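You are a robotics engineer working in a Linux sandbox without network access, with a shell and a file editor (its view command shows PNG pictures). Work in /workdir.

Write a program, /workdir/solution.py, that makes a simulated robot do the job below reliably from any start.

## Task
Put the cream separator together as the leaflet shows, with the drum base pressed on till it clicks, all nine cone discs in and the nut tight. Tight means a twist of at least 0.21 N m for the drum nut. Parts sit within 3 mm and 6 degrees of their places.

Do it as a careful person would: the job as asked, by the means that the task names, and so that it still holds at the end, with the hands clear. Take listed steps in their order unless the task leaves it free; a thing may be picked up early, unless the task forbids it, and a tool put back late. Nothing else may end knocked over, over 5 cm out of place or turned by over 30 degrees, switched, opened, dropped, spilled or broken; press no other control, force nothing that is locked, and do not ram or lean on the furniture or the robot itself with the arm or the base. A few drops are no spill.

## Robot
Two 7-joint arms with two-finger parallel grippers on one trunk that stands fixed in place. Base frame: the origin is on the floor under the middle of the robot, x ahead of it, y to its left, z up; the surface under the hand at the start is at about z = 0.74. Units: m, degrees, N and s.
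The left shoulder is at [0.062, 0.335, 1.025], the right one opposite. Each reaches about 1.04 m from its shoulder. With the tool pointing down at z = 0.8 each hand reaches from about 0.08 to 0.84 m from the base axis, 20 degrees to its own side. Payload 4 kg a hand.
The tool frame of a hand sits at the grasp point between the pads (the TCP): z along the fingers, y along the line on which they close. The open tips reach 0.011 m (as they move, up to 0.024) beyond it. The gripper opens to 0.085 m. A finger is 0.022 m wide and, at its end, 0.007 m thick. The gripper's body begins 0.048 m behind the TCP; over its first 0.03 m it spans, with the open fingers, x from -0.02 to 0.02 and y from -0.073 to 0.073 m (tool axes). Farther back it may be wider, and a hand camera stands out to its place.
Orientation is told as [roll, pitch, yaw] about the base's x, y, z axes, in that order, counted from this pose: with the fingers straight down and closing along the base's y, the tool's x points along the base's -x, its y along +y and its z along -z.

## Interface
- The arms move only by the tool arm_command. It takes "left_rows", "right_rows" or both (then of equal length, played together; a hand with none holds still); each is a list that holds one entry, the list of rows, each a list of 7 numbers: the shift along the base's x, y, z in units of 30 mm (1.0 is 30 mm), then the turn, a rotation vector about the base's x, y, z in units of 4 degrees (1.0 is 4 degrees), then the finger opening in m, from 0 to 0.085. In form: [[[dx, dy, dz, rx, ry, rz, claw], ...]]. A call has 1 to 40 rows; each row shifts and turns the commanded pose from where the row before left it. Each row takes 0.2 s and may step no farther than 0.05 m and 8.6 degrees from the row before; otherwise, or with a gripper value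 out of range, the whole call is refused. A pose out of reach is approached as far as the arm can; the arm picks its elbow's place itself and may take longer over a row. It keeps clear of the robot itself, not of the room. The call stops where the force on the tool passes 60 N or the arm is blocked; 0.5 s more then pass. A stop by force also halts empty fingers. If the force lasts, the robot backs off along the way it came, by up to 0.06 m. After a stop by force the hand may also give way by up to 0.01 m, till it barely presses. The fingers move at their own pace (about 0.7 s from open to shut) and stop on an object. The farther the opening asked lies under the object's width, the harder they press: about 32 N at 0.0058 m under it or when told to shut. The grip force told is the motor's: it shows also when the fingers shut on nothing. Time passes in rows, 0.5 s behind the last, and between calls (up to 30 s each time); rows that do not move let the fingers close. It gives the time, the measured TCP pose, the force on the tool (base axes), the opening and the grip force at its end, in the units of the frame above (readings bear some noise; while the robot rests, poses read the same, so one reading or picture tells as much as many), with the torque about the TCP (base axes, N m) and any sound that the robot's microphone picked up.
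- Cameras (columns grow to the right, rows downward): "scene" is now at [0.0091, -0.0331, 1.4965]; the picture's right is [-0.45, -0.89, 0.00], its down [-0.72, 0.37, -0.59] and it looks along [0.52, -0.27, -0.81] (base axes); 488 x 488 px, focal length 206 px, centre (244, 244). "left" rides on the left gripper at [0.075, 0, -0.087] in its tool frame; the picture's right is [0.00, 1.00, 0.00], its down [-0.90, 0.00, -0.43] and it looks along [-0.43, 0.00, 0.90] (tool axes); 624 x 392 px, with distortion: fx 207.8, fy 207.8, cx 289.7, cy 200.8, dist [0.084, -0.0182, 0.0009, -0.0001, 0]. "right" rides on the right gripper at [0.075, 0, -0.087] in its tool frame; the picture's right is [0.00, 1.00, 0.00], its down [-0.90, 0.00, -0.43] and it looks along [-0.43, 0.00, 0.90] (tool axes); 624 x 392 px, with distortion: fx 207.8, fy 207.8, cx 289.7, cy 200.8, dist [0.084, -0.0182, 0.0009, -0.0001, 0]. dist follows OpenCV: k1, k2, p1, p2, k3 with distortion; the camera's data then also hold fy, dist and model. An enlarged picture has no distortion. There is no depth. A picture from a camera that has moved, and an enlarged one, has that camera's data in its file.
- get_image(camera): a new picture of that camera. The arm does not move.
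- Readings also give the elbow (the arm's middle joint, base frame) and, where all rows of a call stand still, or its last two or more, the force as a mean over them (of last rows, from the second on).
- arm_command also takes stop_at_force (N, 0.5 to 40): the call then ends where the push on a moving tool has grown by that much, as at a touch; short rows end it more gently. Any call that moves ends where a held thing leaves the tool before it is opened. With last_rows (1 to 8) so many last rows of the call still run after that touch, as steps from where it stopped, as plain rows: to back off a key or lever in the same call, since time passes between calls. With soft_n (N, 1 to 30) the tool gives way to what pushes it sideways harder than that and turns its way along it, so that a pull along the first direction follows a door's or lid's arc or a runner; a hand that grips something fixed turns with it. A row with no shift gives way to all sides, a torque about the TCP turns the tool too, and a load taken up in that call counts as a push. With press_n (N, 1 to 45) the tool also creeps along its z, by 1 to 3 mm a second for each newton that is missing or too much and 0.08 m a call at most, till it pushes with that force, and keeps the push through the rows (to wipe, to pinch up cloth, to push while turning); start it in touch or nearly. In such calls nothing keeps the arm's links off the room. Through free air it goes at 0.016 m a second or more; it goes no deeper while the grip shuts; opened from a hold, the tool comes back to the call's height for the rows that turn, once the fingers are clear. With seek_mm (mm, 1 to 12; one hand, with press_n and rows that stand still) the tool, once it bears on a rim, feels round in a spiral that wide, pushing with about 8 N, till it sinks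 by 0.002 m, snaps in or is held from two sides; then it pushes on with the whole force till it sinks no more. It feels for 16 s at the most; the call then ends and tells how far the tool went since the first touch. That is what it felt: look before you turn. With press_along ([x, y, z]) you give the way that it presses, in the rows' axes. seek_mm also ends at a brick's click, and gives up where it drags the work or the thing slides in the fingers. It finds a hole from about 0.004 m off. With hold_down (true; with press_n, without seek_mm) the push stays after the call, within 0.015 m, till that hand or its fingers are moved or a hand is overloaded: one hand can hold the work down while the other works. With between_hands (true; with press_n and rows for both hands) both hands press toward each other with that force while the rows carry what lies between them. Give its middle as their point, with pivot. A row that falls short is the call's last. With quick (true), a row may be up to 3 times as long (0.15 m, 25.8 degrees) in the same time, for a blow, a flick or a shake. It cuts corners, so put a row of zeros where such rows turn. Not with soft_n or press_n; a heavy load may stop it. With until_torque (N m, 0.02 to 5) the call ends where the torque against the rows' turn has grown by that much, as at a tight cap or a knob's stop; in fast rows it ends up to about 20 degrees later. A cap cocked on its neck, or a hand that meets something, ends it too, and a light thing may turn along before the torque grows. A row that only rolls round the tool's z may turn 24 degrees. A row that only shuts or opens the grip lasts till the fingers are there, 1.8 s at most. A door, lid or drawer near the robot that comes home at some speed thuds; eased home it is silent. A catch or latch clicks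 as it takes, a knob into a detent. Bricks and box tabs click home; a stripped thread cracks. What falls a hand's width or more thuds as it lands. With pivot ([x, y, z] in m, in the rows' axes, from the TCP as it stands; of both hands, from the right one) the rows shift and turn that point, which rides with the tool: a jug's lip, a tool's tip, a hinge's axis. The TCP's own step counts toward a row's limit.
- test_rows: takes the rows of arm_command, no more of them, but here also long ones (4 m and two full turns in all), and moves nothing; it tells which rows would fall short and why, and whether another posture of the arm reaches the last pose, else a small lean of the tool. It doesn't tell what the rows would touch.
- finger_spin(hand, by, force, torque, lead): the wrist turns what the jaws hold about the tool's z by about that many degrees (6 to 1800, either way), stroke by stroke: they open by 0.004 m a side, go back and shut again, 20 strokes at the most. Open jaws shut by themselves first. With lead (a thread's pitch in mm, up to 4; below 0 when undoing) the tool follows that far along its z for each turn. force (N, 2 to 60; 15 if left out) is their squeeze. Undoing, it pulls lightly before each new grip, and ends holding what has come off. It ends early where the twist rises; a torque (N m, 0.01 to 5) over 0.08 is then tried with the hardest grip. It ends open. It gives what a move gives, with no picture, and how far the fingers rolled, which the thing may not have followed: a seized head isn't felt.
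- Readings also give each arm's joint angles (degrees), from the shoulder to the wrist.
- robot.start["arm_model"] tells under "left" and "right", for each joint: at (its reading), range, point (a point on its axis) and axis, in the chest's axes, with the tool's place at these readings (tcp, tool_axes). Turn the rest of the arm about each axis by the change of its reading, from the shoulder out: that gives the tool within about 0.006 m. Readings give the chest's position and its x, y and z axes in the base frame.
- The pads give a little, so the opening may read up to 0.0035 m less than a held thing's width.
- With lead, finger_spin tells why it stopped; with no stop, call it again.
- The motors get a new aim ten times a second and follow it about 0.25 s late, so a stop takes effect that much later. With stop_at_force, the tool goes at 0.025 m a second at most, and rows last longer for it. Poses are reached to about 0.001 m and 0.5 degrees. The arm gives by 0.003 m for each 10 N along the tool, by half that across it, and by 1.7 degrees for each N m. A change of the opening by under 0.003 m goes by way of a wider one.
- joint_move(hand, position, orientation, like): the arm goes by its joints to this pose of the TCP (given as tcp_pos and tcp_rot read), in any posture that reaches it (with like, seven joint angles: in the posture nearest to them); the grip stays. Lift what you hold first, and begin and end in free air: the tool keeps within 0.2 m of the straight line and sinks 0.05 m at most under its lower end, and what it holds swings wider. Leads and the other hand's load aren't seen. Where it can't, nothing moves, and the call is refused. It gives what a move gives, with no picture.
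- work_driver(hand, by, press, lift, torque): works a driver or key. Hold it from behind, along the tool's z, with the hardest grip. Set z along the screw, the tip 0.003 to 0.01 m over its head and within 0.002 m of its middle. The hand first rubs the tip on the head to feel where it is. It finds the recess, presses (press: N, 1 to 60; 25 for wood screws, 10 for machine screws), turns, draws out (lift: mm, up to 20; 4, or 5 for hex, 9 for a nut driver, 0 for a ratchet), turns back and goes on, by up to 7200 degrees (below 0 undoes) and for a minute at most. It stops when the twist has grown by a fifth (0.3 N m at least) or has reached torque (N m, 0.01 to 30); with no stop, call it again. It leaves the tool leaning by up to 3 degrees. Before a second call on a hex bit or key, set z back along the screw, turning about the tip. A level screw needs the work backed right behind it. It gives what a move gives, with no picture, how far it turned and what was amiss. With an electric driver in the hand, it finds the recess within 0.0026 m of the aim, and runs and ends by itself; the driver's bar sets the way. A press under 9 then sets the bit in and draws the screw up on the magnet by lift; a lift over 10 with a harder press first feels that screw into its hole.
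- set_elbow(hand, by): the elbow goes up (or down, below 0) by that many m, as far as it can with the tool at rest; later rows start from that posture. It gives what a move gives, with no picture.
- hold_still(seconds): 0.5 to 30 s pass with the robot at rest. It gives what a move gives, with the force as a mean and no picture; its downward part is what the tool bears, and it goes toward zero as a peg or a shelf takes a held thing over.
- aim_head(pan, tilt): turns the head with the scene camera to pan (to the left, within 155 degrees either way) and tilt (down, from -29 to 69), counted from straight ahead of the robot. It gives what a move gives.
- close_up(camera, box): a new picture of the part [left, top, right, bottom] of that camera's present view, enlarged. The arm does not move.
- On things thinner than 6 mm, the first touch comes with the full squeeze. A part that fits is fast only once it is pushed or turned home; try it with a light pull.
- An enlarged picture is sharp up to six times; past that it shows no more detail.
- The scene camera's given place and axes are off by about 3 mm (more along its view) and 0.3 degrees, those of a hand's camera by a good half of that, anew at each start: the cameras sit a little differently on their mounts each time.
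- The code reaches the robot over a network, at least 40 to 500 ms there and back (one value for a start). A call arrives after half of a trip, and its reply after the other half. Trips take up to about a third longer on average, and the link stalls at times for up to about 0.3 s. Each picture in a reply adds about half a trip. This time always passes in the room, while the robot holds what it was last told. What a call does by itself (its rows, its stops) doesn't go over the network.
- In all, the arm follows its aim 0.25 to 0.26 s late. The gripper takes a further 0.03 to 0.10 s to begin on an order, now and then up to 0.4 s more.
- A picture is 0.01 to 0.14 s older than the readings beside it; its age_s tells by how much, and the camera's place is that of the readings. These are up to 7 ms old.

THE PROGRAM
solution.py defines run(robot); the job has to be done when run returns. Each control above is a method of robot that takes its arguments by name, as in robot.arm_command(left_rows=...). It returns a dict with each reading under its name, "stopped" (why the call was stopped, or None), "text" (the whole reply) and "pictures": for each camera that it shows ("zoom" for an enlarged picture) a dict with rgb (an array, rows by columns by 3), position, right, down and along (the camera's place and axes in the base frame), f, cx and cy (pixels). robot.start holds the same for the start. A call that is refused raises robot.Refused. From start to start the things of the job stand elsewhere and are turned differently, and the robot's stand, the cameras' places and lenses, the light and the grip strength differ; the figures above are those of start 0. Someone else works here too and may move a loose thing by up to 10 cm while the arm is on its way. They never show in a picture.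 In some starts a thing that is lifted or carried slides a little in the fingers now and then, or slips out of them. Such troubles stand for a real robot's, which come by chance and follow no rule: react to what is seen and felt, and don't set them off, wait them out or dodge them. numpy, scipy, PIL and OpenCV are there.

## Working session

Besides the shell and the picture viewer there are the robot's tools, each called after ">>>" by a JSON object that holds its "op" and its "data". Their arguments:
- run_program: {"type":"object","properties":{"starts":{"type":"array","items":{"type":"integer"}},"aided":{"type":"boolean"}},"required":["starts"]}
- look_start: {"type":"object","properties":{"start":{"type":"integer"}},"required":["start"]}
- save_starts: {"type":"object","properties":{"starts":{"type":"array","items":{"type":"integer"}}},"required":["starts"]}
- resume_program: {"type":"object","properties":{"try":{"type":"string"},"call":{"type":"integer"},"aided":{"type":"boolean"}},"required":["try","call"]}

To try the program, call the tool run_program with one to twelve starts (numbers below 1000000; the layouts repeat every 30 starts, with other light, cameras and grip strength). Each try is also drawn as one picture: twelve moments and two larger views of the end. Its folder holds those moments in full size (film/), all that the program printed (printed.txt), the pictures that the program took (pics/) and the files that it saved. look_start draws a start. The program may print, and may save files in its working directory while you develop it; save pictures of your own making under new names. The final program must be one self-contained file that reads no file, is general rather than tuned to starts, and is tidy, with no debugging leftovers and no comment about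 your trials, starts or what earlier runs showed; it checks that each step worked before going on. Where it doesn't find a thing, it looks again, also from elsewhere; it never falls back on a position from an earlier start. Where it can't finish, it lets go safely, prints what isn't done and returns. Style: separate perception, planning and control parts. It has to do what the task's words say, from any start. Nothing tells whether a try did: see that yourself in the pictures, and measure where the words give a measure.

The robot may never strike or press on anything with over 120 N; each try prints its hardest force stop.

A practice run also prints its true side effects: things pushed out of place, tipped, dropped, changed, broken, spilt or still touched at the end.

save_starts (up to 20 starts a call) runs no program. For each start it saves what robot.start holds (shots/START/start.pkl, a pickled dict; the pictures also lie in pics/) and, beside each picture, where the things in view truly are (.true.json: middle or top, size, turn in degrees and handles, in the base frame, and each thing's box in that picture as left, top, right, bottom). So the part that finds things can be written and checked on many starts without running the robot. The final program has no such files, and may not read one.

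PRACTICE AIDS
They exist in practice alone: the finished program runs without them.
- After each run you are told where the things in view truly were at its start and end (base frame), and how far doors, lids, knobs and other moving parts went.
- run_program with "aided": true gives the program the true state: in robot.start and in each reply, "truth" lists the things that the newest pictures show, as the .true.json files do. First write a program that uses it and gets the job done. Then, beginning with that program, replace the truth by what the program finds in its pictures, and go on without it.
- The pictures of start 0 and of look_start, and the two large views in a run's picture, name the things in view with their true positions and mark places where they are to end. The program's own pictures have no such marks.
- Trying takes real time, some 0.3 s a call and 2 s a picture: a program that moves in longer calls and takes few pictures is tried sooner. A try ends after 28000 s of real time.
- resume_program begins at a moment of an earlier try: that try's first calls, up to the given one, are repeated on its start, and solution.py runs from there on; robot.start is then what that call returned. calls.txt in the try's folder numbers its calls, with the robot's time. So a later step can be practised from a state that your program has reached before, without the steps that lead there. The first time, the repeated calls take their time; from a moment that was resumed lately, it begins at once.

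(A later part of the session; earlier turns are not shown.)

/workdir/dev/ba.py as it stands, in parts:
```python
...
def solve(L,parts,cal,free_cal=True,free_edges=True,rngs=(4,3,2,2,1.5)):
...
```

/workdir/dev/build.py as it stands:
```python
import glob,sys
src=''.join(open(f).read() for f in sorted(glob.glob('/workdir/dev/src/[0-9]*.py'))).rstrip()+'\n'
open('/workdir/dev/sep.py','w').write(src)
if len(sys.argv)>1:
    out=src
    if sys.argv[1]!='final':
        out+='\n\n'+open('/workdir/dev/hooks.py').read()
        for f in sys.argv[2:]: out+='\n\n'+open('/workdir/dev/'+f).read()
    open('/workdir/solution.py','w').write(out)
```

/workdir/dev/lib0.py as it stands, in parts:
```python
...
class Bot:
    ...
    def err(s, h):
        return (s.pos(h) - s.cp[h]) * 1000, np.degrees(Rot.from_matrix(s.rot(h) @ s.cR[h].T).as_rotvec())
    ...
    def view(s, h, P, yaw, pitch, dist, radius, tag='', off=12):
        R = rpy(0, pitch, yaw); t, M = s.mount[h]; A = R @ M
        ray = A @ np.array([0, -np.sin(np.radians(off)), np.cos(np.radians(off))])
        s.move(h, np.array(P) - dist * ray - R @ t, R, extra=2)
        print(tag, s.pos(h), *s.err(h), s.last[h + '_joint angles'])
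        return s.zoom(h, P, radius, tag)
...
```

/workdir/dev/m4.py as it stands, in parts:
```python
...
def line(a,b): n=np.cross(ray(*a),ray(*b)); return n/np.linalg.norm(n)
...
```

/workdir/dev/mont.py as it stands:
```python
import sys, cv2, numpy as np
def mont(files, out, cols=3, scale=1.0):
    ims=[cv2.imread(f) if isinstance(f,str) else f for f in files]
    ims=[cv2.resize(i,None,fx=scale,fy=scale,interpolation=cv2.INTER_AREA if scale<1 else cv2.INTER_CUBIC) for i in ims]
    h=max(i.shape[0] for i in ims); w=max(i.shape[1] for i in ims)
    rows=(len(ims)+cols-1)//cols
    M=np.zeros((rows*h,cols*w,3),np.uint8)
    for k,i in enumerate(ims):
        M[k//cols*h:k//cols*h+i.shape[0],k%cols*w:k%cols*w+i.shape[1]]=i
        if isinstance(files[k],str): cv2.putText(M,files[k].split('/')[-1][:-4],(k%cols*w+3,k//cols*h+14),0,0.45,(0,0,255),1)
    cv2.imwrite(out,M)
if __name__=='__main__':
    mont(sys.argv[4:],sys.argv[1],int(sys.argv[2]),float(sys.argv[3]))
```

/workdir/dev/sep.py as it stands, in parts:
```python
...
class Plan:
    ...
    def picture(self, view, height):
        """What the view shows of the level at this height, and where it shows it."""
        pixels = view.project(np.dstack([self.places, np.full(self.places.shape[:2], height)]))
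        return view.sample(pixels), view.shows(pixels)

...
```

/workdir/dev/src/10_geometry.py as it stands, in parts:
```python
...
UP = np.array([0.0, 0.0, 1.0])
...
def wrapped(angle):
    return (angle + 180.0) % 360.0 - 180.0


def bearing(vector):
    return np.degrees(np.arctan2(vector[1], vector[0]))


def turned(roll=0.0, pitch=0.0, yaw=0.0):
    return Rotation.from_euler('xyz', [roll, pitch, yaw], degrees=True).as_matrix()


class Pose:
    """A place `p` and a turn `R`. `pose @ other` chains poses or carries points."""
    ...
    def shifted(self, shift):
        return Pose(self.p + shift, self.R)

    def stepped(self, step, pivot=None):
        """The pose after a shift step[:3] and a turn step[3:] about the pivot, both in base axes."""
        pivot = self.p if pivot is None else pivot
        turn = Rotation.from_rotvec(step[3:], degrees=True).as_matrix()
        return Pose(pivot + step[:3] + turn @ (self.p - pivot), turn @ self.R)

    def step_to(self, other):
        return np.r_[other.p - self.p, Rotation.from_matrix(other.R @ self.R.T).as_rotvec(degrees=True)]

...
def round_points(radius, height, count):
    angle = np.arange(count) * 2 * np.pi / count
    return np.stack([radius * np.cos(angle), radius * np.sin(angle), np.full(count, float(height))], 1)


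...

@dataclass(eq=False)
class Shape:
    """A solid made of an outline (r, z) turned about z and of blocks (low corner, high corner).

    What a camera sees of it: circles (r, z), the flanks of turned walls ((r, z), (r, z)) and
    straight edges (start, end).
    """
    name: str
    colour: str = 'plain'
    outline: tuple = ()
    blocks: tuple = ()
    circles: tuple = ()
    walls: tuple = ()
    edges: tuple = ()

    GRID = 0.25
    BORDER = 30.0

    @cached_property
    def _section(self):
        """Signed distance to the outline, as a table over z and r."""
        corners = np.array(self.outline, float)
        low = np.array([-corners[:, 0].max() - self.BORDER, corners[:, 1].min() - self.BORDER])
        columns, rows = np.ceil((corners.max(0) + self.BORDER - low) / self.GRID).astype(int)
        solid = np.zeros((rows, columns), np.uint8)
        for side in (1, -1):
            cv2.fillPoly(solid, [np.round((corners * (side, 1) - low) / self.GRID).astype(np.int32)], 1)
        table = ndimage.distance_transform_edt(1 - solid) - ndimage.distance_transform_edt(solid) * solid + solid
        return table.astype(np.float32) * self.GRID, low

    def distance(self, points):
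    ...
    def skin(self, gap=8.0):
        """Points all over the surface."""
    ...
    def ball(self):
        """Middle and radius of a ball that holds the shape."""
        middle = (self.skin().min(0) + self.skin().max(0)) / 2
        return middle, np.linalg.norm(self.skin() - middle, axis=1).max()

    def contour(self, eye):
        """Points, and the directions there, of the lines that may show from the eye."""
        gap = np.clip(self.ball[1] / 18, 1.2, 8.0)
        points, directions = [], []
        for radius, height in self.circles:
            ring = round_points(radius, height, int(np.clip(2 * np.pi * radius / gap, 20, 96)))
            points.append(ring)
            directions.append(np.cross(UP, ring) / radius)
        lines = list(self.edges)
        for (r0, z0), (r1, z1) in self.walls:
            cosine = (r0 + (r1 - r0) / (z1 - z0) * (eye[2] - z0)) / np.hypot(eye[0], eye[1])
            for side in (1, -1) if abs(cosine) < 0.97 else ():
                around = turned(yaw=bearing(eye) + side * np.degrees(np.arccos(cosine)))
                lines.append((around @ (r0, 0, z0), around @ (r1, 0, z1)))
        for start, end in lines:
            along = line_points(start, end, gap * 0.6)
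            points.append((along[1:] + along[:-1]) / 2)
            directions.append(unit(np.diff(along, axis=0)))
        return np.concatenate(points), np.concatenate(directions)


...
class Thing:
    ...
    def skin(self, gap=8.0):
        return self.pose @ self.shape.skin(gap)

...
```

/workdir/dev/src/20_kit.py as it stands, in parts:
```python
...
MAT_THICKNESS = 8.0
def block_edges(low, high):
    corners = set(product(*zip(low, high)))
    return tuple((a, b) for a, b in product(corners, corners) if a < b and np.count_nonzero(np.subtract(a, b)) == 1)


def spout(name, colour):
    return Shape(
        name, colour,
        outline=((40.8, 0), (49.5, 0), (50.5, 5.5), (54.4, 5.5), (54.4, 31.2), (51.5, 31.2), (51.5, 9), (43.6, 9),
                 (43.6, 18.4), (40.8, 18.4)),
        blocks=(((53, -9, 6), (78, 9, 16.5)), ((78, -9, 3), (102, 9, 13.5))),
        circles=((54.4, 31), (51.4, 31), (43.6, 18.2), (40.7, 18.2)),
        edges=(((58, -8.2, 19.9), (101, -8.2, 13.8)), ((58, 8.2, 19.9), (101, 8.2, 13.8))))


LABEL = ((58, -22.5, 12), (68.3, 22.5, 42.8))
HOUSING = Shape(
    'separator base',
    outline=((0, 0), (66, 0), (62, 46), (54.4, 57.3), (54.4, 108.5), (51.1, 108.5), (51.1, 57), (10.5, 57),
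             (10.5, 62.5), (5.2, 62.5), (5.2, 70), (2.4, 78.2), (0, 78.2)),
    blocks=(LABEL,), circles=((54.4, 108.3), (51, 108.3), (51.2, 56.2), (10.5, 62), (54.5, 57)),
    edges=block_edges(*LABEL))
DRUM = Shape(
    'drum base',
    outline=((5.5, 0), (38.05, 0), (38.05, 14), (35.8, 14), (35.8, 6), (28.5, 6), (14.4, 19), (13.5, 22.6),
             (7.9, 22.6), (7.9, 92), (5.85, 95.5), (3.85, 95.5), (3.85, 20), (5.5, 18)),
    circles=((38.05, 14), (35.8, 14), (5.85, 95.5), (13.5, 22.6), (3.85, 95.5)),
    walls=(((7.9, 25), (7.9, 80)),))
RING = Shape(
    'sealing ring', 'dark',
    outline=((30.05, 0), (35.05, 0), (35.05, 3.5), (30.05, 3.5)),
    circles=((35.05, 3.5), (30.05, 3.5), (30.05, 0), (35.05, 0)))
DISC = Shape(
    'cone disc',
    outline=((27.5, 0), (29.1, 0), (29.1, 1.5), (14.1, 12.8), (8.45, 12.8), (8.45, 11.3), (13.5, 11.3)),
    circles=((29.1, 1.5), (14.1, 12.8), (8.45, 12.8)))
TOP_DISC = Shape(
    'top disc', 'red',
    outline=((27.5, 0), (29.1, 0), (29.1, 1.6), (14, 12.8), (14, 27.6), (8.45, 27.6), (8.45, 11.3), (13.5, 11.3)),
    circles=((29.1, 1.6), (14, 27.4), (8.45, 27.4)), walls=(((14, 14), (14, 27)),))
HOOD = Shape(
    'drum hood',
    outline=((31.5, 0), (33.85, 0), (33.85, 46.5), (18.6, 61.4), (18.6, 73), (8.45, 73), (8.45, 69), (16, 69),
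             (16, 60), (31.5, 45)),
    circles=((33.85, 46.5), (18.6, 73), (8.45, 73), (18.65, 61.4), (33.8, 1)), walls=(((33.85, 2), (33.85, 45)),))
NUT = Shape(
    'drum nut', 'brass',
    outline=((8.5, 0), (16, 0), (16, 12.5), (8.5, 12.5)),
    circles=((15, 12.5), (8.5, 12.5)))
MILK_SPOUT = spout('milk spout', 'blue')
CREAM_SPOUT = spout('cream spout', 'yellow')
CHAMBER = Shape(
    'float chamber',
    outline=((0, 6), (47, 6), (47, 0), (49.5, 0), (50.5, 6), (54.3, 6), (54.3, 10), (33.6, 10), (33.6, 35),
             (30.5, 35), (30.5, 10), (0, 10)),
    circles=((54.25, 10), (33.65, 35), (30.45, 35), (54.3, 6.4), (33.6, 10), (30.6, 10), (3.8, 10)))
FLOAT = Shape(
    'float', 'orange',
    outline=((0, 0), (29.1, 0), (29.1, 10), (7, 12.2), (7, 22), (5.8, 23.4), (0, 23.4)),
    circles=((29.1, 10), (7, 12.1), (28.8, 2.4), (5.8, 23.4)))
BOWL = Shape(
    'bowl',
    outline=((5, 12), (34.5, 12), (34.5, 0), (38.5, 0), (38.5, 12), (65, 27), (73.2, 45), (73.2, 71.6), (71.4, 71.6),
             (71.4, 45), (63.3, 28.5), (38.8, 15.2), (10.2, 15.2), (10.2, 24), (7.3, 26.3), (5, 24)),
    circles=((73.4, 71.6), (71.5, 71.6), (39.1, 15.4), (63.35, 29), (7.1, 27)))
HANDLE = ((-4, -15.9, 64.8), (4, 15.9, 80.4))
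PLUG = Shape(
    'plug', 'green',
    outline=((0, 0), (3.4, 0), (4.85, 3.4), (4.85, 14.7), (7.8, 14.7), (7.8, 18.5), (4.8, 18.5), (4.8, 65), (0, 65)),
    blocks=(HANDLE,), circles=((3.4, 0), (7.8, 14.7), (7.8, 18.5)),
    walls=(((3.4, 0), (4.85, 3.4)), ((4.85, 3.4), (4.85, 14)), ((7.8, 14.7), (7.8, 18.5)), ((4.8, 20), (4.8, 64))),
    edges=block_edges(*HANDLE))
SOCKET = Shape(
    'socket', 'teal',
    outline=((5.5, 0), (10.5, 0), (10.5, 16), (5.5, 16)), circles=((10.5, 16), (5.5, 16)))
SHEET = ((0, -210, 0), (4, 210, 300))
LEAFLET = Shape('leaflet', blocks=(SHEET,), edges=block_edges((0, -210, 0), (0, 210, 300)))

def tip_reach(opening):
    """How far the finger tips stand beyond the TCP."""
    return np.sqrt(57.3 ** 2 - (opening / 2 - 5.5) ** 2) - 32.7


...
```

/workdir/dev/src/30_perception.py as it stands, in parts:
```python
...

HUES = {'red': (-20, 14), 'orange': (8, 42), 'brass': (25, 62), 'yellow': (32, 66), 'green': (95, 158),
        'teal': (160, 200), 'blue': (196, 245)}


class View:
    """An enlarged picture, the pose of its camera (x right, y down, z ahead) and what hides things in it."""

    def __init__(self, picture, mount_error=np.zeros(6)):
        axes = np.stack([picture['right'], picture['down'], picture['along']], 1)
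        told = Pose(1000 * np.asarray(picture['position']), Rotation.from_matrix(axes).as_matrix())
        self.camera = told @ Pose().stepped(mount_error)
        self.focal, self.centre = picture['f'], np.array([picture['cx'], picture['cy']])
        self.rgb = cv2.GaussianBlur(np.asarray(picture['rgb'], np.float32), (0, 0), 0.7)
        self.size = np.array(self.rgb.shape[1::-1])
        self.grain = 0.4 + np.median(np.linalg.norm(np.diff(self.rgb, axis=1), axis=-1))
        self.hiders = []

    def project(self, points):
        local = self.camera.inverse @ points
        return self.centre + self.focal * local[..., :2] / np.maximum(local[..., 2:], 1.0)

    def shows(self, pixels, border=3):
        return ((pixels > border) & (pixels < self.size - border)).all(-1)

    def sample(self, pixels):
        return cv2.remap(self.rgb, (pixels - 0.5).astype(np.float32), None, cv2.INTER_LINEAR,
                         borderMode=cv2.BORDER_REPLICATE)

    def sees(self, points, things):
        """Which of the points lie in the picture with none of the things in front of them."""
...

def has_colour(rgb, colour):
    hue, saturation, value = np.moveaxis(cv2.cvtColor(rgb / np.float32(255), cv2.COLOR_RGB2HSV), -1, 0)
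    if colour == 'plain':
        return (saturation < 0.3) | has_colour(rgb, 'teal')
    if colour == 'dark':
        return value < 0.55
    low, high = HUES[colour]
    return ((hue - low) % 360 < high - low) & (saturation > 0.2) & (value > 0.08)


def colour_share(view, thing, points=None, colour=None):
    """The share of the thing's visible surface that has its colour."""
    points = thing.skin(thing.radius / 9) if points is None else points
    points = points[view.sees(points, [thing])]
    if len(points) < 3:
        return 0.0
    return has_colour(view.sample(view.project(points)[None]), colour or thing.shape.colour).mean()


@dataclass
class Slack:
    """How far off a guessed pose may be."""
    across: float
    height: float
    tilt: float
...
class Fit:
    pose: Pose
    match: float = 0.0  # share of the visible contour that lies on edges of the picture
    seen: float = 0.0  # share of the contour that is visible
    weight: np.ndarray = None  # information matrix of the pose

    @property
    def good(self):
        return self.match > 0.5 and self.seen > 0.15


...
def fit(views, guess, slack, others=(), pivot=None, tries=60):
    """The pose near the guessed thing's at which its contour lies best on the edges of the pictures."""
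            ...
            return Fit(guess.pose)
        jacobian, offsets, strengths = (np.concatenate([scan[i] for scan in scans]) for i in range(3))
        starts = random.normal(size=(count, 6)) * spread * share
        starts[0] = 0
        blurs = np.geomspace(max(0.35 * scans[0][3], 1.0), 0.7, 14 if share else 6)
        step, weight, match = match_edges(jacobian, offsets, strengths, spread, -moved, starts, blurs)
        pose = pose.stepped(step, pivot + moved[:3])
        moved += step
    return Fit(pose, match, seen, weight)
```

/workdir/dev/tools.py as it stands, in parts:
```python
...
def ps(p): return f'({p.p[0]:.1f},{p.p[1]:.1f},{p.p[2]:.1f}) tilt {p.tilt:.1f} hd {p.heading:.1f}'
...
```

```bash
cd /workdir && cat > dev/t2.py <<'E'
from tools import *
def white(rgb):
    px=cv2.blur(np.asarray(rgb,np.float32),(3,3))[::3,::3].reshape(-1,3); px=px[(px.min(1)>70)&(px.max(1)<245)]
    tint=np.log(px/px[:,1:2]); c=np.median(tint,0)
    for w in (0.1,0.06,0.04,0.03,0.03): c=tint[np.linalg.norm(tint-c,axis=1)<w].mean(0)
    return np.exp(c-c.mean())
ims=[]
for st in range(20):
    s=pickle.load(open(f'shots/{st}/start.pkl','rb')); o=''
    for h in ('left','right'):
        rgb=s['pictures'][h]['rgb']; w=white(rgb); b=np.clip(rgb/w,0,255).astype('f'); hsv=cv2.cvtColor(b/np.float32(255),cv2.COLOR_RGB2HSV).reshape(-1,3)
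        m=(hsv[:,0]>150)&(hsv[:,0]<205)&(hsv[:,1]>0.17)&(hsv[:,2]>.2)
        o+=f' | {w} {np.median(hsv[m],0)}'
        if h=='right': ims.append(b[:260,90:490,::-1].astype(np.uint8))
    print(st,o)
mont(ims,'v/a.png',5,0.72)
E
python3 dev/t2.py | cut -c1-170
```

```text
0  | [0.98 1.01 1.01] [192.13   0.37   0.48] | [0.99 1.01 1.  ] [186.24   0.38   0.4 ]
1  | [1.03 1.01 0.96] [191.77   0.35   0.5 ] | [1.02 1.01 0.97] [188.7    0.4    0.44]
2  | [1.06 1.01 0.93] [192.77   0.34   0.44] | [1.08 1.   0.93] [185.65   0.37   0.46]
3  | [1.04 1.01 0.95] [186.86   0.35   0.61] | [1.   1.01 0.99] [186.88   0.41   0.55]
4  | [1.03 1.   0.98] [187.21   0.34   0.45] | [1.01 1.01 0.98] [187.24   0.39   0.43]
5  | [1.11 1.   0.9 ] [187.88   0.34   0.52] | [1.08 1.   0.92] [186.15   0.38   0.42]
6  | [1.14 1.   0.88] [191.35   0.4    0.45] | [1.12 1.02 0.88] [188.41   0.4    0.41]
7  | [0.97 1.02 1.02] [189.84   0.36   0.5 ] | [1.09 1.   0.92] [185.44   0.37   0.55]
8  | [1.09 1.01 0.91] [190.25   0.4    0.44] | [1.09 1.   0.91] [188.94   0.41   0.34]
9  | [1.02 1.   0.98] [192.56   0.4    0.51] | [1. 1. 1.] [189.47   0.41   0.52]
10  | [1.02 1.   0.98] [191.88   0.38   0.44] | [1.   1.01 0.99] [190.17   0.41   0.45]
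11  | [1.06 1.02 0.93] [191.4    0.39   0.47] | [1.04 1.02 0.94] [189.06   0.4    0.41]
12  | [1.06 0.99 0.96] [188.43   0.36   0.44] | [1.   1.01 0.99] [184.95   0.38   0.47]
13  | [1.04 1.01 0.95] [190.42   0.36   0.39] | [1.05 1.01 0.94] [189.14   0.4    0.39]
14  | [1.12 1.01 0.89] [191.14   0.35   0.51] | [1.02 1.02 0.97] [186.23   0.37   0.52]
15  | [1.   1.02 0.98] [189.25   0.34   0.51] | [0.97 1.01 1.02] [184.71   0.37   0.44]
16  | [1.1  0.99 0.92] [190.72   0.41   0.37] | [1.06 1.   0.94] [187.75   0.38   0.41]
17  | [1.11 1.01 0.89] [190.42   0.39   0.52] | [1.07 1.02 0.92] [187.73   0.38   0.5 ]
18  | [1.05 1.01 0.94] [189.21   0.33   0.47] | [1.05 1.   0.94] [187.38   0.39   0.46]
19  | [1.06 1.01 0.93] [192.15   0.37   0.4 ] | [1.03 1.01 0.96] [185.1    0.37   0.4 ]
```

View /workdir/v/a.png

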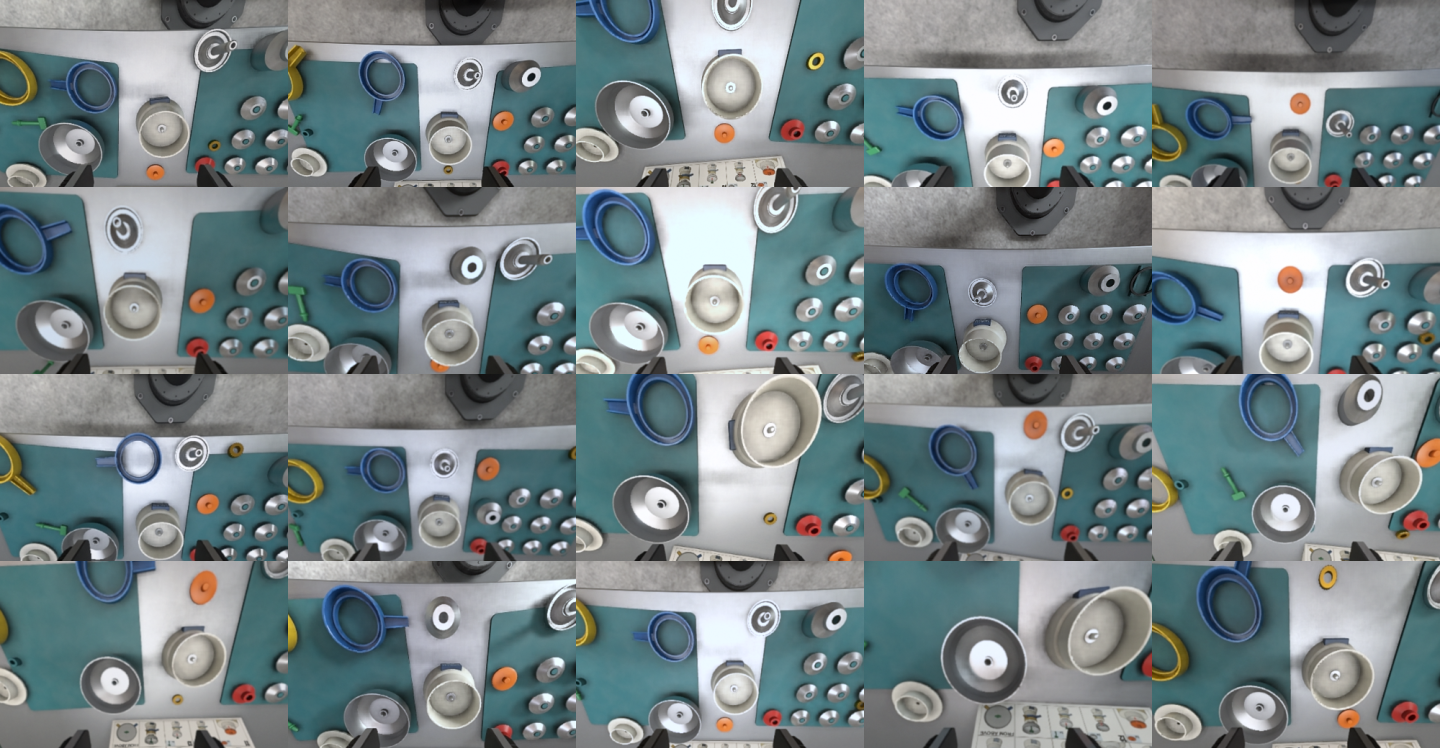

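```bash
cd /workdir && python3 - <<'E'
s=open('dev/src/30_perception.py').read()
old=s[s.index('class View:'):s.index('        self.size = np')]
new='''class Camera:
    """What is learnt about a camera: the colour that it gives to grey and the error of its mount."""

    def __init__(self, wide_picture):
        pixels = cv2.blur(np.asarray(wide_picture['rgb'], np.float32), (3, 3))[::3, ::3].reshape(-1, 3)
        pixels = pixels[(pixels.min(1) > 50) & (pixels.max(1) < 245)]
        tints = np.log(pixels / pixels[:, 1:2])
        grey = np.median(tints, 0)
        for width in (0.1, 0.06, 0.04, 0.03, 0.03):
            off = np.linalg.norm(tints - grey, axis=1)
            grey = tints[off <= max(width, off.min())].mean(0)
        self.grey = np.exp(grey - grey.mean()).astype(np.float32)
        self.mount_error = np.zeros(6)


def told_pose(picture):
    axes = np.stack([picture['right'], picture['down'], picture['along']], 1)
    return Pose(1000 * np.asarray(picture['position']), Rotation.from_matrix(axes).as_matrix())


class View:
    """An enlarged picture, the pose of its camera (x right, y down, z ahead) and what hides things in it."""

    def __init__(self, picture, camera):
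        self.camera = told_pose(picture) @ Pose().stepped(camera.mount_error)
        self.focal, self.centre = picture['f'], np.array([picture['cx'], picture['cy']])
        rgb = np.asarray(picture['rgb'], np.float32) / camera.grey
        self.rgb = cv2.GaussianBlur(np.minimum(rgb, 255 / camera.grey.max()), (0, 0), 0.7)
'''
s=s.replace(old,new)
s=s.replace('''    def shows(self, pixels''','''    def onto_level(self, pixels, height):
        """Where the rays through the pixels meet the level at this height."""
        rays = np.insert((pixels - self.centre) / self.focal, 2, 1.0, axis=-1) @ self.camera.R.T
        return self.camera.p + rays * (height - self.camera.p[2]) / np.minimum(rays[..., 2:], -0.2)

    def shows(self, pixels''')
old=s[s.index('def has_colour'):s.index('@dataclass\nclass Slack')]
new='''def has_colour(rgb, colour):
    hue, saturation, value = np.moveaxis(cv2.cvtColor(rgb / np.float32(255), cv2.COLOR_RGB2HSV), -1, 0)
    if colour == 'plain':
        return saturation < 0.25
    if colour == 'dark':
        return (saturation < 0.28) & (value < 0.42)
    low, high = HUES[colour]
    return ((hue - low) % 360 < high - low) & (saturation > 0.22) & (value > 0.08)


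def colour_share(view, points, colour):
    """For each row of points, the share of those in the picture that have the colour."""
    pixels = view.project(points)
    shown = view.shows(pixels)
    return (has_colour(view.sample(pixels), colour) & shown).sum(-1) / np.maximum(shown.sum(-1), 3)


def own_colour(view, thing):
    points = thing.pose @ thing.shape.face_points
    points = points[view.sees(points, [])]
    return colour_share(view, points[None], thing.shape.colour)[0] if len(points) else 0.0


'''
s=s.replace(old,new)
s=s.replace("'green': (95, 158),\n        'teal': (160, 200), 'blue': (196, 245)}","'green': (100, 165),\n        'teal': (172, 203), 'blue': (203, 245)}")
open('dev/src/30_perception.py','w').write(s)

s=open('dev/src/10_geometry.py').read()
s=s.replace("""straight edges (start, end).
""","""straight edges (start, end); its colour shows on the circles (r, z) of its faces.
""").replace("    edges: tuple = ()\n","    edges: tuple = ()\n    faces: tuple = ()\n")
s=s.replace('''    def contour(self, eye):''','''    @cached_property
    def face_points(self):
        return np.concatenate([round_points(radius, height, 16) for radius, height in self.faces])

    def contour(self, eye):''')
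open('dev/src/10_geometry.py','w').write(s)

s=open('dev/src/20_kit.py').read()
def face(anchor,f):
    global s
    assert s.count(anchor)==1,anchor
    s=s.replace(anchor,anchor[:-1]+',\n    faces='+f+')')
s=s.replace("(101, 8.2, 13.8))))","(101, 8.2, 13.8))),\n        faces=((52.9, 31), (47.5, 20), (42.2, 18.2)))")
face("edges=block_edges(*LABEL))","((52.7, 108.3), (25, 57))")
face("walls=(((7.9, 25), (7.9, 80)),))","((20, 14), (32, 10))")
face("(30.05, 0), (35.05, 0)))","((32.5, 3.5),)")
face("circles=((29.1, 1.5), (14.1, 12.8), (8.45, 12.8)))","((11.3, 12.8), (21, 7.5))")
face("walls=(((14, 14), (14, 27)),))","((11.2, 27.4), (21, 7.5))")
face("walls=(((33.85, 2), (33.85, 45)),))","((13.5, 73), (25, 55))")
face("circles=((15, 12.5), (8.5, 12.5)))","((12, 12.5),)")
face("(30.6, 10), (3.8, 10)))","((44, 10), (18, 10))")
face("(28.8, 2.4), (5.8, 23.4)))","((18, 11), (3, 23.4))")
face("(63.35, 29), (7.1, 27)))","((25, 15.4), (50, 22))")
face("edges=block_edges(*HANDLE))","((1, 8), (1, 30), (1, 50), (3, 72))")
face("circles=((10.5, 16), (5.5, 16)))","((8, 16),)")
open('dev/src/20_kit.py','w').write(s)
E
cat >> dev/tools.py <<'E'
def truth(st): return json.load(open(f'/workdir/shots/{st}/pics/000_scene.true.json'))['things']
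def load7(st):
    L=pickle.load(open(f'/workdir/runs/007_start{st}/log.pkl','rb')); C={h:Camera(p) for h,p in L[5]['start']['pictures'].items()}
    return [View(z,C[z['hand']]) for z in L[:5]]
E
cat > dev/t2.py <<'E'
from tools import *
ims=[]
for st in (0,2,3,4,5,6,7,8,9,10,11,12):
    v=load7(st)[4]; g=v.rgb.mean(-1); k=np.ones((5,5),np.uint8); cl=cv2.morphologyEx(g,cv2.MORPH_CLOSE,k)
    im=v.rgb[...,::-1].astype(np.uint8); ims.append(im)
mont(ims,'v/a.png',4,0.66)
E
python3 dev/t2.py | cut -c1-170
```

```text
(no output)
```

View /workdir/v/a.png

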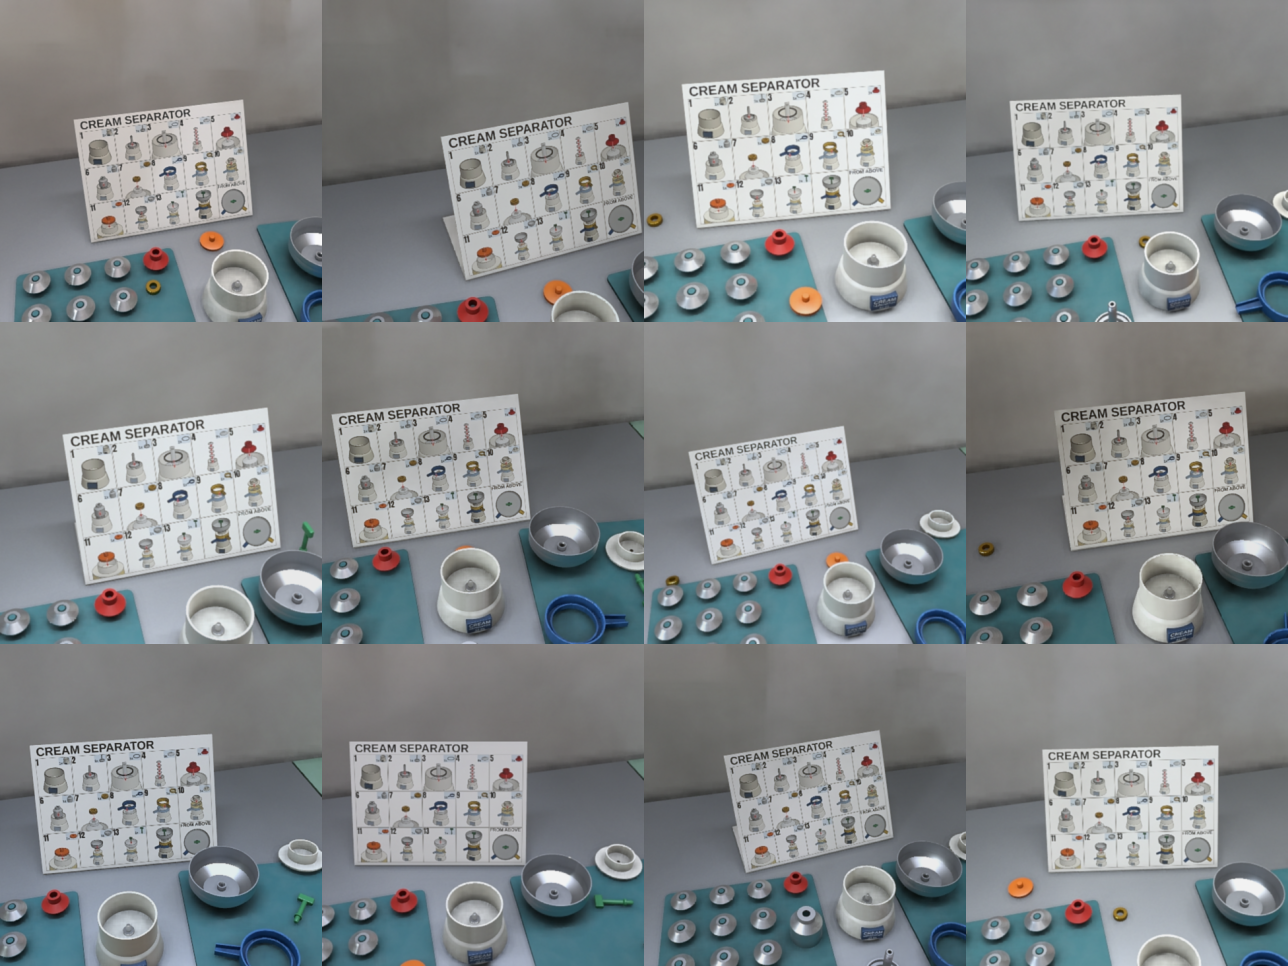

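```bash
cd /workdir && python3 - <<'E'
s=open('dev/src/10_geometry.py').read()
old=s[s.index("        middle = (self.skin().min(0)"):s.index("    @cached_property\n    def face_points")]
s=s.replace(old,'''        corners = np.concatenate([round_points(r, z, 16) for r, z in self.outline]
                                 + [list(product(*zip(low, high))) for low, high in self.blocks])
        middle = (corners.min(0) + corners.max(0)) / 2
        return middle, np.linalg.norm(corners - middle, axis=1).max()

''')
open('dev/src/10_geometry.py','w').write(s)
s=open('dev/src/20_kit.py').read()
old=s[s.index("SHEET = "):s.index("def tip_reach")]
s=s.replace(old,'''LEAFLET = Shape('leaflet', blocks=(((0, -215, 0), (10, 215, 305)),), edges=block_edges((0, -210, 0), (0, 210, 300)))
LEAFLET_LEAN = 30.0
TABLE = Shape('table', blocks=(((100, -1200, -30), (1300, 800, 0)),))
PEG = Shape('peg', outline=((0, -18), (13, -18), (13, 11), (7, 11), (7, 18), (0, 18)))
RAILS = Shape('rails', blocks=(((-38, 17, -10), (38, 23, 0)), ((-38, -23, -10), (38, -17, 0)),
                               ((17, -38, -10), (23, 38, 0)), ((-23, -38, -10), (-17, 38, 0))))

# The parts in the leaflet's order.
ORDER = (DRUM, RING, *[DISC] * 9, TOP_DISC, HOOD, NUT, MILK_SPOUT, CREAM_SPOUT, CHAMBER, FLOAT, BOWL, PLUG)


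''')
open('dev/src/20_kit.py','w').write(s)
E
cat > dev/src/32_search.py <<'E'
class Sheet:
    """A level rectangle of cells, onto which pictures are laid as if seen from straight above."""

    def __init__(self, corners, cell):
        (left, near), (right, far) = np.min(corners, 0)[:2], np.max(corners, 0)[:2]
        self.cell = cell
        self.places = np.stack(np.meshgrid(np.arange(left, right, cell), np.arange(near, far, cell)), -1)

    @classmethod
    def under(cls, view, height):
        """The sheet that the view covers."""
        corners = view.onto_level(np.array(list(product(*zip((0, 0), view.size)))), height)
        return cls(corners, max(1.0, np.sqrt(np.ptp(corners[:, :2], axis=0).prod() / view.size.prod())))

    def picture(self, view, height):
        """What the view shows of the level at this height, and where it shows it."""
        pixels = view.project(np.insert(self.places, 2, height, axis=-1))
        return view.sample(pixels), view.shows(pixels)

    def roundness(self, view, radius, height):
        """For each place, how much of a level circle round it runs along edges of the picture."""
        rgb, shown = self.picture(view, height)
        across, along = (cv2.Sobel(rgb, -1, *order, scale=1 / 8) for order in ((1, 0), (0, 1)))
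        xx, yy, xy = (np.einsum('ijk,ijk->ij', a, b) for a, b in ((across, across), (along, along), (across, along)))
        gain = shown / (xx + yy + (1.5 * view.grain) ** 2)
        span = int(radius / self.cell) + 3
        y, x = np.mgrid[-span:span + 1, -span:span + 1]
        band = np.exp(-0.5 * (np.hypot(x, y) - radius / self.cell) ** 2)
        return sum(cv2.filter2D(field * gain, -1, band * wave(2 * np.arctan2(y, x)) / band.sum(),
                                borderType=cv2.BORDER_CONSTANT)
                   for field, wave in ((xx - yy, np.cos), (2 * xy, np.sin)))


def with_heading(view, thing):
    """The thing turned about its axis so that its label or snout lies where that colour shows."""
    if thing.shape is HOUSING:
        marks, colour = list(product((64, 67.5), (-19, -10, 0, 10, 19), (42.8,))), 'blue'
        marks += list(product((68.3,), (-19, -10, 0, 10, 19), (36,)))
    elif thing.shape in (MILK_SPOUT, CREAM_SPOUT):
        marks, colour = list(product((70, 80, 90, 98), (-6, 0, 6), (13,))), thing.shape.colour
    else:
        return thing
    poses = [thing.pose @ Pose(R=turned(yaw=yaw)) for yaw in range(0, 360, 3)]
    shares = colour_share(view, np.array([pose @ marks for pose in poses]), colour)
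    return Thing(thing.shape, poses[np.argmax(ndimage.gaussian_filter1d(shares, 1.5, mode='wrap'))])


def round_guesses(view, shape, sheet, level, count):
    """Upright poses on this level at which the picture shows the shape's main circles and its colour."""
    score = np.mean([sheet.roundness(view, radius, level + height) for radius, height in shape.circles[:3]], 0)
    peaks = (score == ndimage.maximum_filter(score, 9)) & (score > 0.17)
    if not peaks.any():
        return []
    places = np.insert(sheet.places[peaks][np.argsort(-score[peaks])], 2, level, axis=1)
    coloured = colour_share(view, places[:, None] + shape.face_points, shape.colour) > 0.45
    return [Pose(place) for place in places[coloured][:count]]


def plug_guesses(view, sheet, level):
    """Poses of the plug, lying either way round or standing, for each green patch of its size."""
    rgb, shown = sheet.picture(view, level + 4)
    patches, count = ndimage.label(ndimage.binary_opening(has_colour(rgb, 'green') & shown))
    areas = np.bincount(patches.ravel()) * sheet.cell ** 2
    guesses = []
    for index in np.flatnonzero((areas > 200) & (areas < 3000)):
        places = sheet.places[patches == index]
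        direction = np.linalg.svd(places - places.mean(0), full_matrices=False)[2][0]
        extent = (places - places.mean(0)) @ direction
        middle = np.r_[places.mean(0) + direction * (extent.min() + extent.max()) / 2, level + 4]
        for way in (0, 180):
            lying = turned(pitch=92, yaw=bearing(direction) + way)
            guesses.append(Pose(middle - 40 * lying[:, 2], lying))
        standing = view.onto_level(view.project(middle), level + 65) - 65 * UP
        guesses += [Pose(standing, turned(yaw=yaw)) for yaw in (0, 45, 90, 135)]
    return guesses


def rating(view, shape, found):
    """How well a fit bears out that it is this shape, from 0 to 1."""
    return found.match * min(1.0, found.seen / 0.6) * min(1.0, own_colour(view, Thing(shape, found.pose)) / 0.8)


def search(view, shape, level, count=3):
    """Everything in the view, at about this level, that looks like the shape: (rating, thing), best first."""
    sheet = Sheet.under(view, level)
    guesses = plug_guesses(view, sheet, level) if shape is PLUG else round_guesses(view, shape, sheet, level, count)
    sightings = []
    for guess in guesses:
        rough = fit([view], Thing(shape, guess), Slack(4, 6, 4, 10), tries=30)
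        if rough.match > 0.4:
            fine = fit([view], with_heading(view, Thing(shape, rough.pose)), Slack(1.5, 4, 3), tries=12)
            sightings.append((rating(view, shape, fine), Thing(shape, fine.pose)))
    return sorted((entry for entry in sightings if entry[0] > 0.5), key=lambda entry: -entry[0])


def overlapping(one, other):
    """Whether two sightings claim the same piece of the table."""
    if PLUG in (one.shape, other.shape):
        return np.linalg.norm((one.middle - other.middle)[:2]) < 10
    widths = [max(r for r, _ in thing.shape.outline) for thing in (one, other)]
    return np.linalg.norm((one.pose.p - other.pose.p)[:2]) < 0.7 * sum(widths)


def pick_out(sightings, wanted, known=()):
    """The best sightings of the wanted shapes that overlap neither each other nor known things."""
    wanted, chosen = list(wanted), []
    for _, thing in sorted(sightings, key=lambda entry: -entry[0]):
        if thing.shape in wanted and not any(overlapping(thing, other) for other in [*chosen, *known]):
            chosen.append(thing)
            wanted.remove(thing.shape)
    return chosen


def find_mats(views, table):
    sheet = Sheet([(150, -1000), (1000, 550)], 2.0)
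    teal = False
    for view in views:
        rgb, shown = sheet.picture(view, table + MAT_THICKNESS)
        teal = teal | (has_colour(rgb, 'teal') & shown)
    patches, count = ndimage.label(ndimage.binary_opening(teal, np.ones((13, 13))))
    mats = []
    for index in range(1, count + 1):
        places = sheet.places[patches == index]
        if len(places) * sheet.cell ** 2 > 20000:
            middle, (length, width), yaw = cv2.minAreaRect(places.astype(np.float32))
            block = ((-length / 2 - 1, -width / 2 - 1, 0), (length / 2 + 1, width / 2 + 1, MAT_THICKNESS))
            mats.append(Thing(Shape('mat', blocks=(block,)), Pose((*middle, table), turned(yaw=yaw))))
    return mats


def find_leaflet(view, table):
    """The leaflet, as the leaning board that is brighter than what lies round it, or None."""
    def border(inset):
        corners = [(0, 210 - inset, inset), (0, 210 - inset, 300 - inset), (0, inset - 210, 300 - inset),
                   (0, inset - 210, inset)]
        return np.concatenate([np.linspace(corners[i - 1], corners[i], 9)[1:-1] for i in range(4)])

    places = np.insert(Sheet([(500, -600), (1050, 300)], 7.0).places.reshape(-1, 2), 2, table, axis=1)
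    best, pose = 0.0, None
    for yaw in range(-30, 31, 3):
        leaning = Pose(R=turned(pitch=LEAFLET_LEAN, yaw=yaw))
        inside, outside = (view.sample(view.project(places[:, None] + leaning @ border(inset))).mean(-1)
                           for inset in (7, -7))
        contrast = np.tanh(np.log((inside + 1) / (outside + 1)) / 0.1).mean(1)
        if contrast.max() > best:
            best, pose = contrast.max(), leaning.shifted(places[contrast.argmax()])
    return Thing(LEAFLET, pose) if best > 0.5 else None


def mount_error(views, fits):
    """The error of a camera's mount that makes fits of one thing, seen from several sides, agree."""
    normal = np.diag(np.r_[np.full(3, 2.0 ** -2), np.full(3, 0.2 ** -2), np.full(6, 1e-4)])
    goal = np.zeros(12)
    for view, found in zip(views, fits):
        axes, lever = view.camera.R, found.pivot - view.camera.p
        effect = np.hstack([np.zeros((6, 6)), np.eye(6)])
        effect[:3, :3], effect[3:, 3:6] = -axes, -axes
        effect[:3, 3:6] = -np.radians(np.cross(axes.T, lever).T)
        step = np.r_[found.pivot - fits[0].pivot, fits[0].pose.step_to(found.pose)[3:]]
        normal += effect.T @ found.weight @ effect
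        goal += effect.T @ found.weight @ step
    return np.linalg.solve(normal, goal)[:6]


E
python3 - <<'E'
s=open('/workdir/dev/src/30_perception.py').read()
s=s.replace("    weight: np.ndarray = None  # information matrix of the pose\n","    pivot: np.ndarray = None\n    weight: np.ndarray = None  # information matrix of a step about the pivot\n")
s=s.replace("return Fit(pose, match, seen, weight)","return Fit(pose, match, seen, pivot + moved[:3], weight)")
open('/workdir/dev/src/30_perception.py','w').write(s)
E
cat > dev/t.py <<'E'
from tools import *
ALL=[HOUSING,DRUM,RING,DISC,TOP_DISC,HOOD,NUT,MILK_SPOUT,CREAM_SPOUT,CHAMBER,FLOAT,BOWL,PLUG,SOCKET]
LV={DISC:24,TOP_DISC:24,RING:16}
ims=[]
for st in sys.argv[2:]:
    V=load7(st); t0=time.time(); F=[]
    for v in V[:4]:
        for s in ALL: F+=search(v,s,740+LV.get(s,4),12 if s is DISC else 3)
    ch=pick_out(F,[HOUSING,SOCKET,*ORDER]); rt={t:r for r,t in F}
    miss=[s.name for s in ALL if sum(t.shape is s for t in ch)<(9 if s is DISC else 1)]
    rest=[(r,t) for r,t in F if not any(overlapping(t,o) for o in ch)]
    mats=find_mats(V[:4],740); lf=find_leaflet(V[4],740); err=[]
    for t in truth(st):
        c=np.array(t['centre'])*1000; m=[x for x in ch if x.shape.name==t['name']]
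        if not m: continue
        e=min(np.linalg.norm((x.middle-c)[:2]) for x in m); hd=wrapped(m[0].pose.heading-t['yaw']+90)
        if e>6 or (m[0].shape in (HOUSING,MILK_SPOUT,CREAM_SPOUT) and abs(hd)>5): err.append(f"{t['name']} {e:.0f} {hd:.0f}")
    print(st,f'{time.time()-t0:.0f}s miss',miss,'low',[f'{t.shape.name} {rt[t]:.2f}' for t in ch if rt[t]<0.8],'rest',[f'{t.shape.name} {r:.2f}' for r,t in rest],'err',err,'mats',[np.round(m.shape.blocks[0][1][:2]).tolist() for m in mats],ps(lf.pose) if lf else None)
    sh=Sheet([(200,-880),(900,400)],2.5); im=np.zeros((*sh.places.shape[:2],3))
    for v in V[:4]:
        r,m=sh.picture(v,748); im[m]=r[m]
    im=im[...,::-1].astype(np.uint8).copy(); px=lambda p:tuple(int(x) for x in (p[:2]-[200,-880])/2.5)
    for t in ch:
        cv2.putText(im,t.shape.name.split()[-1][:4],px(t.middle),0,.35,(0,0,255),1); cv2.circle(im,px(t.pose.p),2,(0,255,255),-1)
    for m in mats:
        (a,b,_),(c,d,_)=m.shape.blocks[0]; cv2.polylines(im,[np.array([px(m.pose@p) for p in ((a,b,0),(a,d,0),(c,d,0),(c,b,0))])],True,(255,0,255),1)
    if lf: cv2.line(im,px(lf.pose@(0,-210,0)),px(lf.pose@(0,210,0)),(0,255,0),1)
    ims.append(im)
mont(ims,sys.argv[1],6)
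E
(OMP_NUM_THREADS=1 python3 dev/t.py v/a.png 0 2 3 4 5 6 > v/o1.txt 2>&1 &  sleep 2; OMP_NUM_THREADS=1 python3 dev/t.py v/b.png 7 8 9 10 11 12 > v/o2.txt 2>&1; wait); cat v/o1.txt v/o2.txt; python3 dev/mont.py v/c.png 1 1 v/a.png v/b.png
```

```text
0 11s miss [] low ['plug 0.77', 'separator base 0.73'] rest ['drum base 0.51', 'cone disc 0.57', 'drum nut 0.62', 'cone disc 0.55'] err ['separator base 7 -27'] mats [[181.0, 170.0], [179.0, 170.0]] (724.0,-215.0,740.0) tilt 30.0 hd 0.0
2 10s miss [] low ['separator base 0.78', 'plug 0.63'] rest ['cone disc 0.50', 'cone disc 0.60', 'cone disc 0.56'] err ['separator base 6 -168', 'cream spout 6 -1'] mats [[170.0, 181.0], [181.0, 171.0]] (633.0,-334.0,740.0) tilt 30.0 hd 6.0
3 11s miss ['cream spout'] low ['separator base 0.79', 'plug 0.75', 'socket 0.70'] rest ['drum base 0.53'] err ['separator base 3 -11'] mats [[170.0, 181.0], [170.0, 182.0]] (801.0,-173.0,740.0) tilt 30.0 hd -6.0
4 10s miss ['drum base'] low ['separator base 0.66'] rest ['cone disc 0.79', 'cone disc 0.97', 'cone disc 0.55', 'drum nut 0.52'] err ['separator base 3 172', 'cone disc 84 180', 'milk spout 6 -1', 'float chamber 6 127'] mats [[180.0, 170.0], [180.0, 169.0]] (787.0,-131.0,740.0) tilt 30.0 hd -9.0
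5 10s miss [] low ['plug 0.73', 'separator base 0.62', 'drum nut 0.52'] rest ['cone disc 0.57', 'cone disc 0.57', 'cone disc 0.54'] err ['separator base 2 -180'] mats [[179.0, 167.0], [171.0, 179.0]] (724.0,-229.0,740.0) tilt 30.0 hd 0.0
6 10s miss [] low ['plug 0.68'] rest [] err [] mats [[181.0, 171.0], [171.0, 177.0]] (829.0,-110.0,740.0) tilt 30.0 hd 0.0
7 11s miss [] low ['separator base 0.71', 'plug 0.71'] rest ['drum nut 0.67', 'drum nut 0.66'] err ['separator base 4 180'] mats [[171.0, 180.0], [180.0, 170.0]] (731.0,-138.0,740.0) tilt 30.0 hd 6.0
8 10s miss [] low [] rest ['cone disc 0.56', 'cone disc 0.54'] err [] mats [[169.0, 181.0], [181.0, 171.0]] (787.0,-278.0,740.0) tilt 30.0 hd -3.0
9 10s miss ['drum nut'] low ['plug 0.79'] rest ['socket 0.53', 'cone disc 0.56'] err [] mats [[181.0, 171.0], [179.0, 170.0]] (787.0,-124.0,740.0) tilt 30.0 hd -6.0
10 10s miss ['drum base'] low ['separator base 0.77'] rest ['cone disc 0.72', 'cone disc 0.55', 'drum nut 0.53', 'plug 0.52', 'plug 0.79', 'plug 0.72', 'socket 0.55'] err [] mats [[180.0, 170.0], [170.0, 177.0]] (787.0,-89.0,740.0) tilt 30.0 hd -12.0
11 10s miss [] low ['plug 0.59'] rest [] err [] mats [[181.0, 169.0], [182.0, 172.0]] (780.0,-243.0,740.0) tilt 30.0 hd 6.0
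12 11s miss [] low ['plug 0.70'] rest ['drum base 0.56', 'cone disc 0.50', 'drum nut 0.61'] err [] mats [[180.0, 171.0], [180.0, 172.0]] (745.0,-194.0,740.0) tilt 30.0 hd -12.0
```

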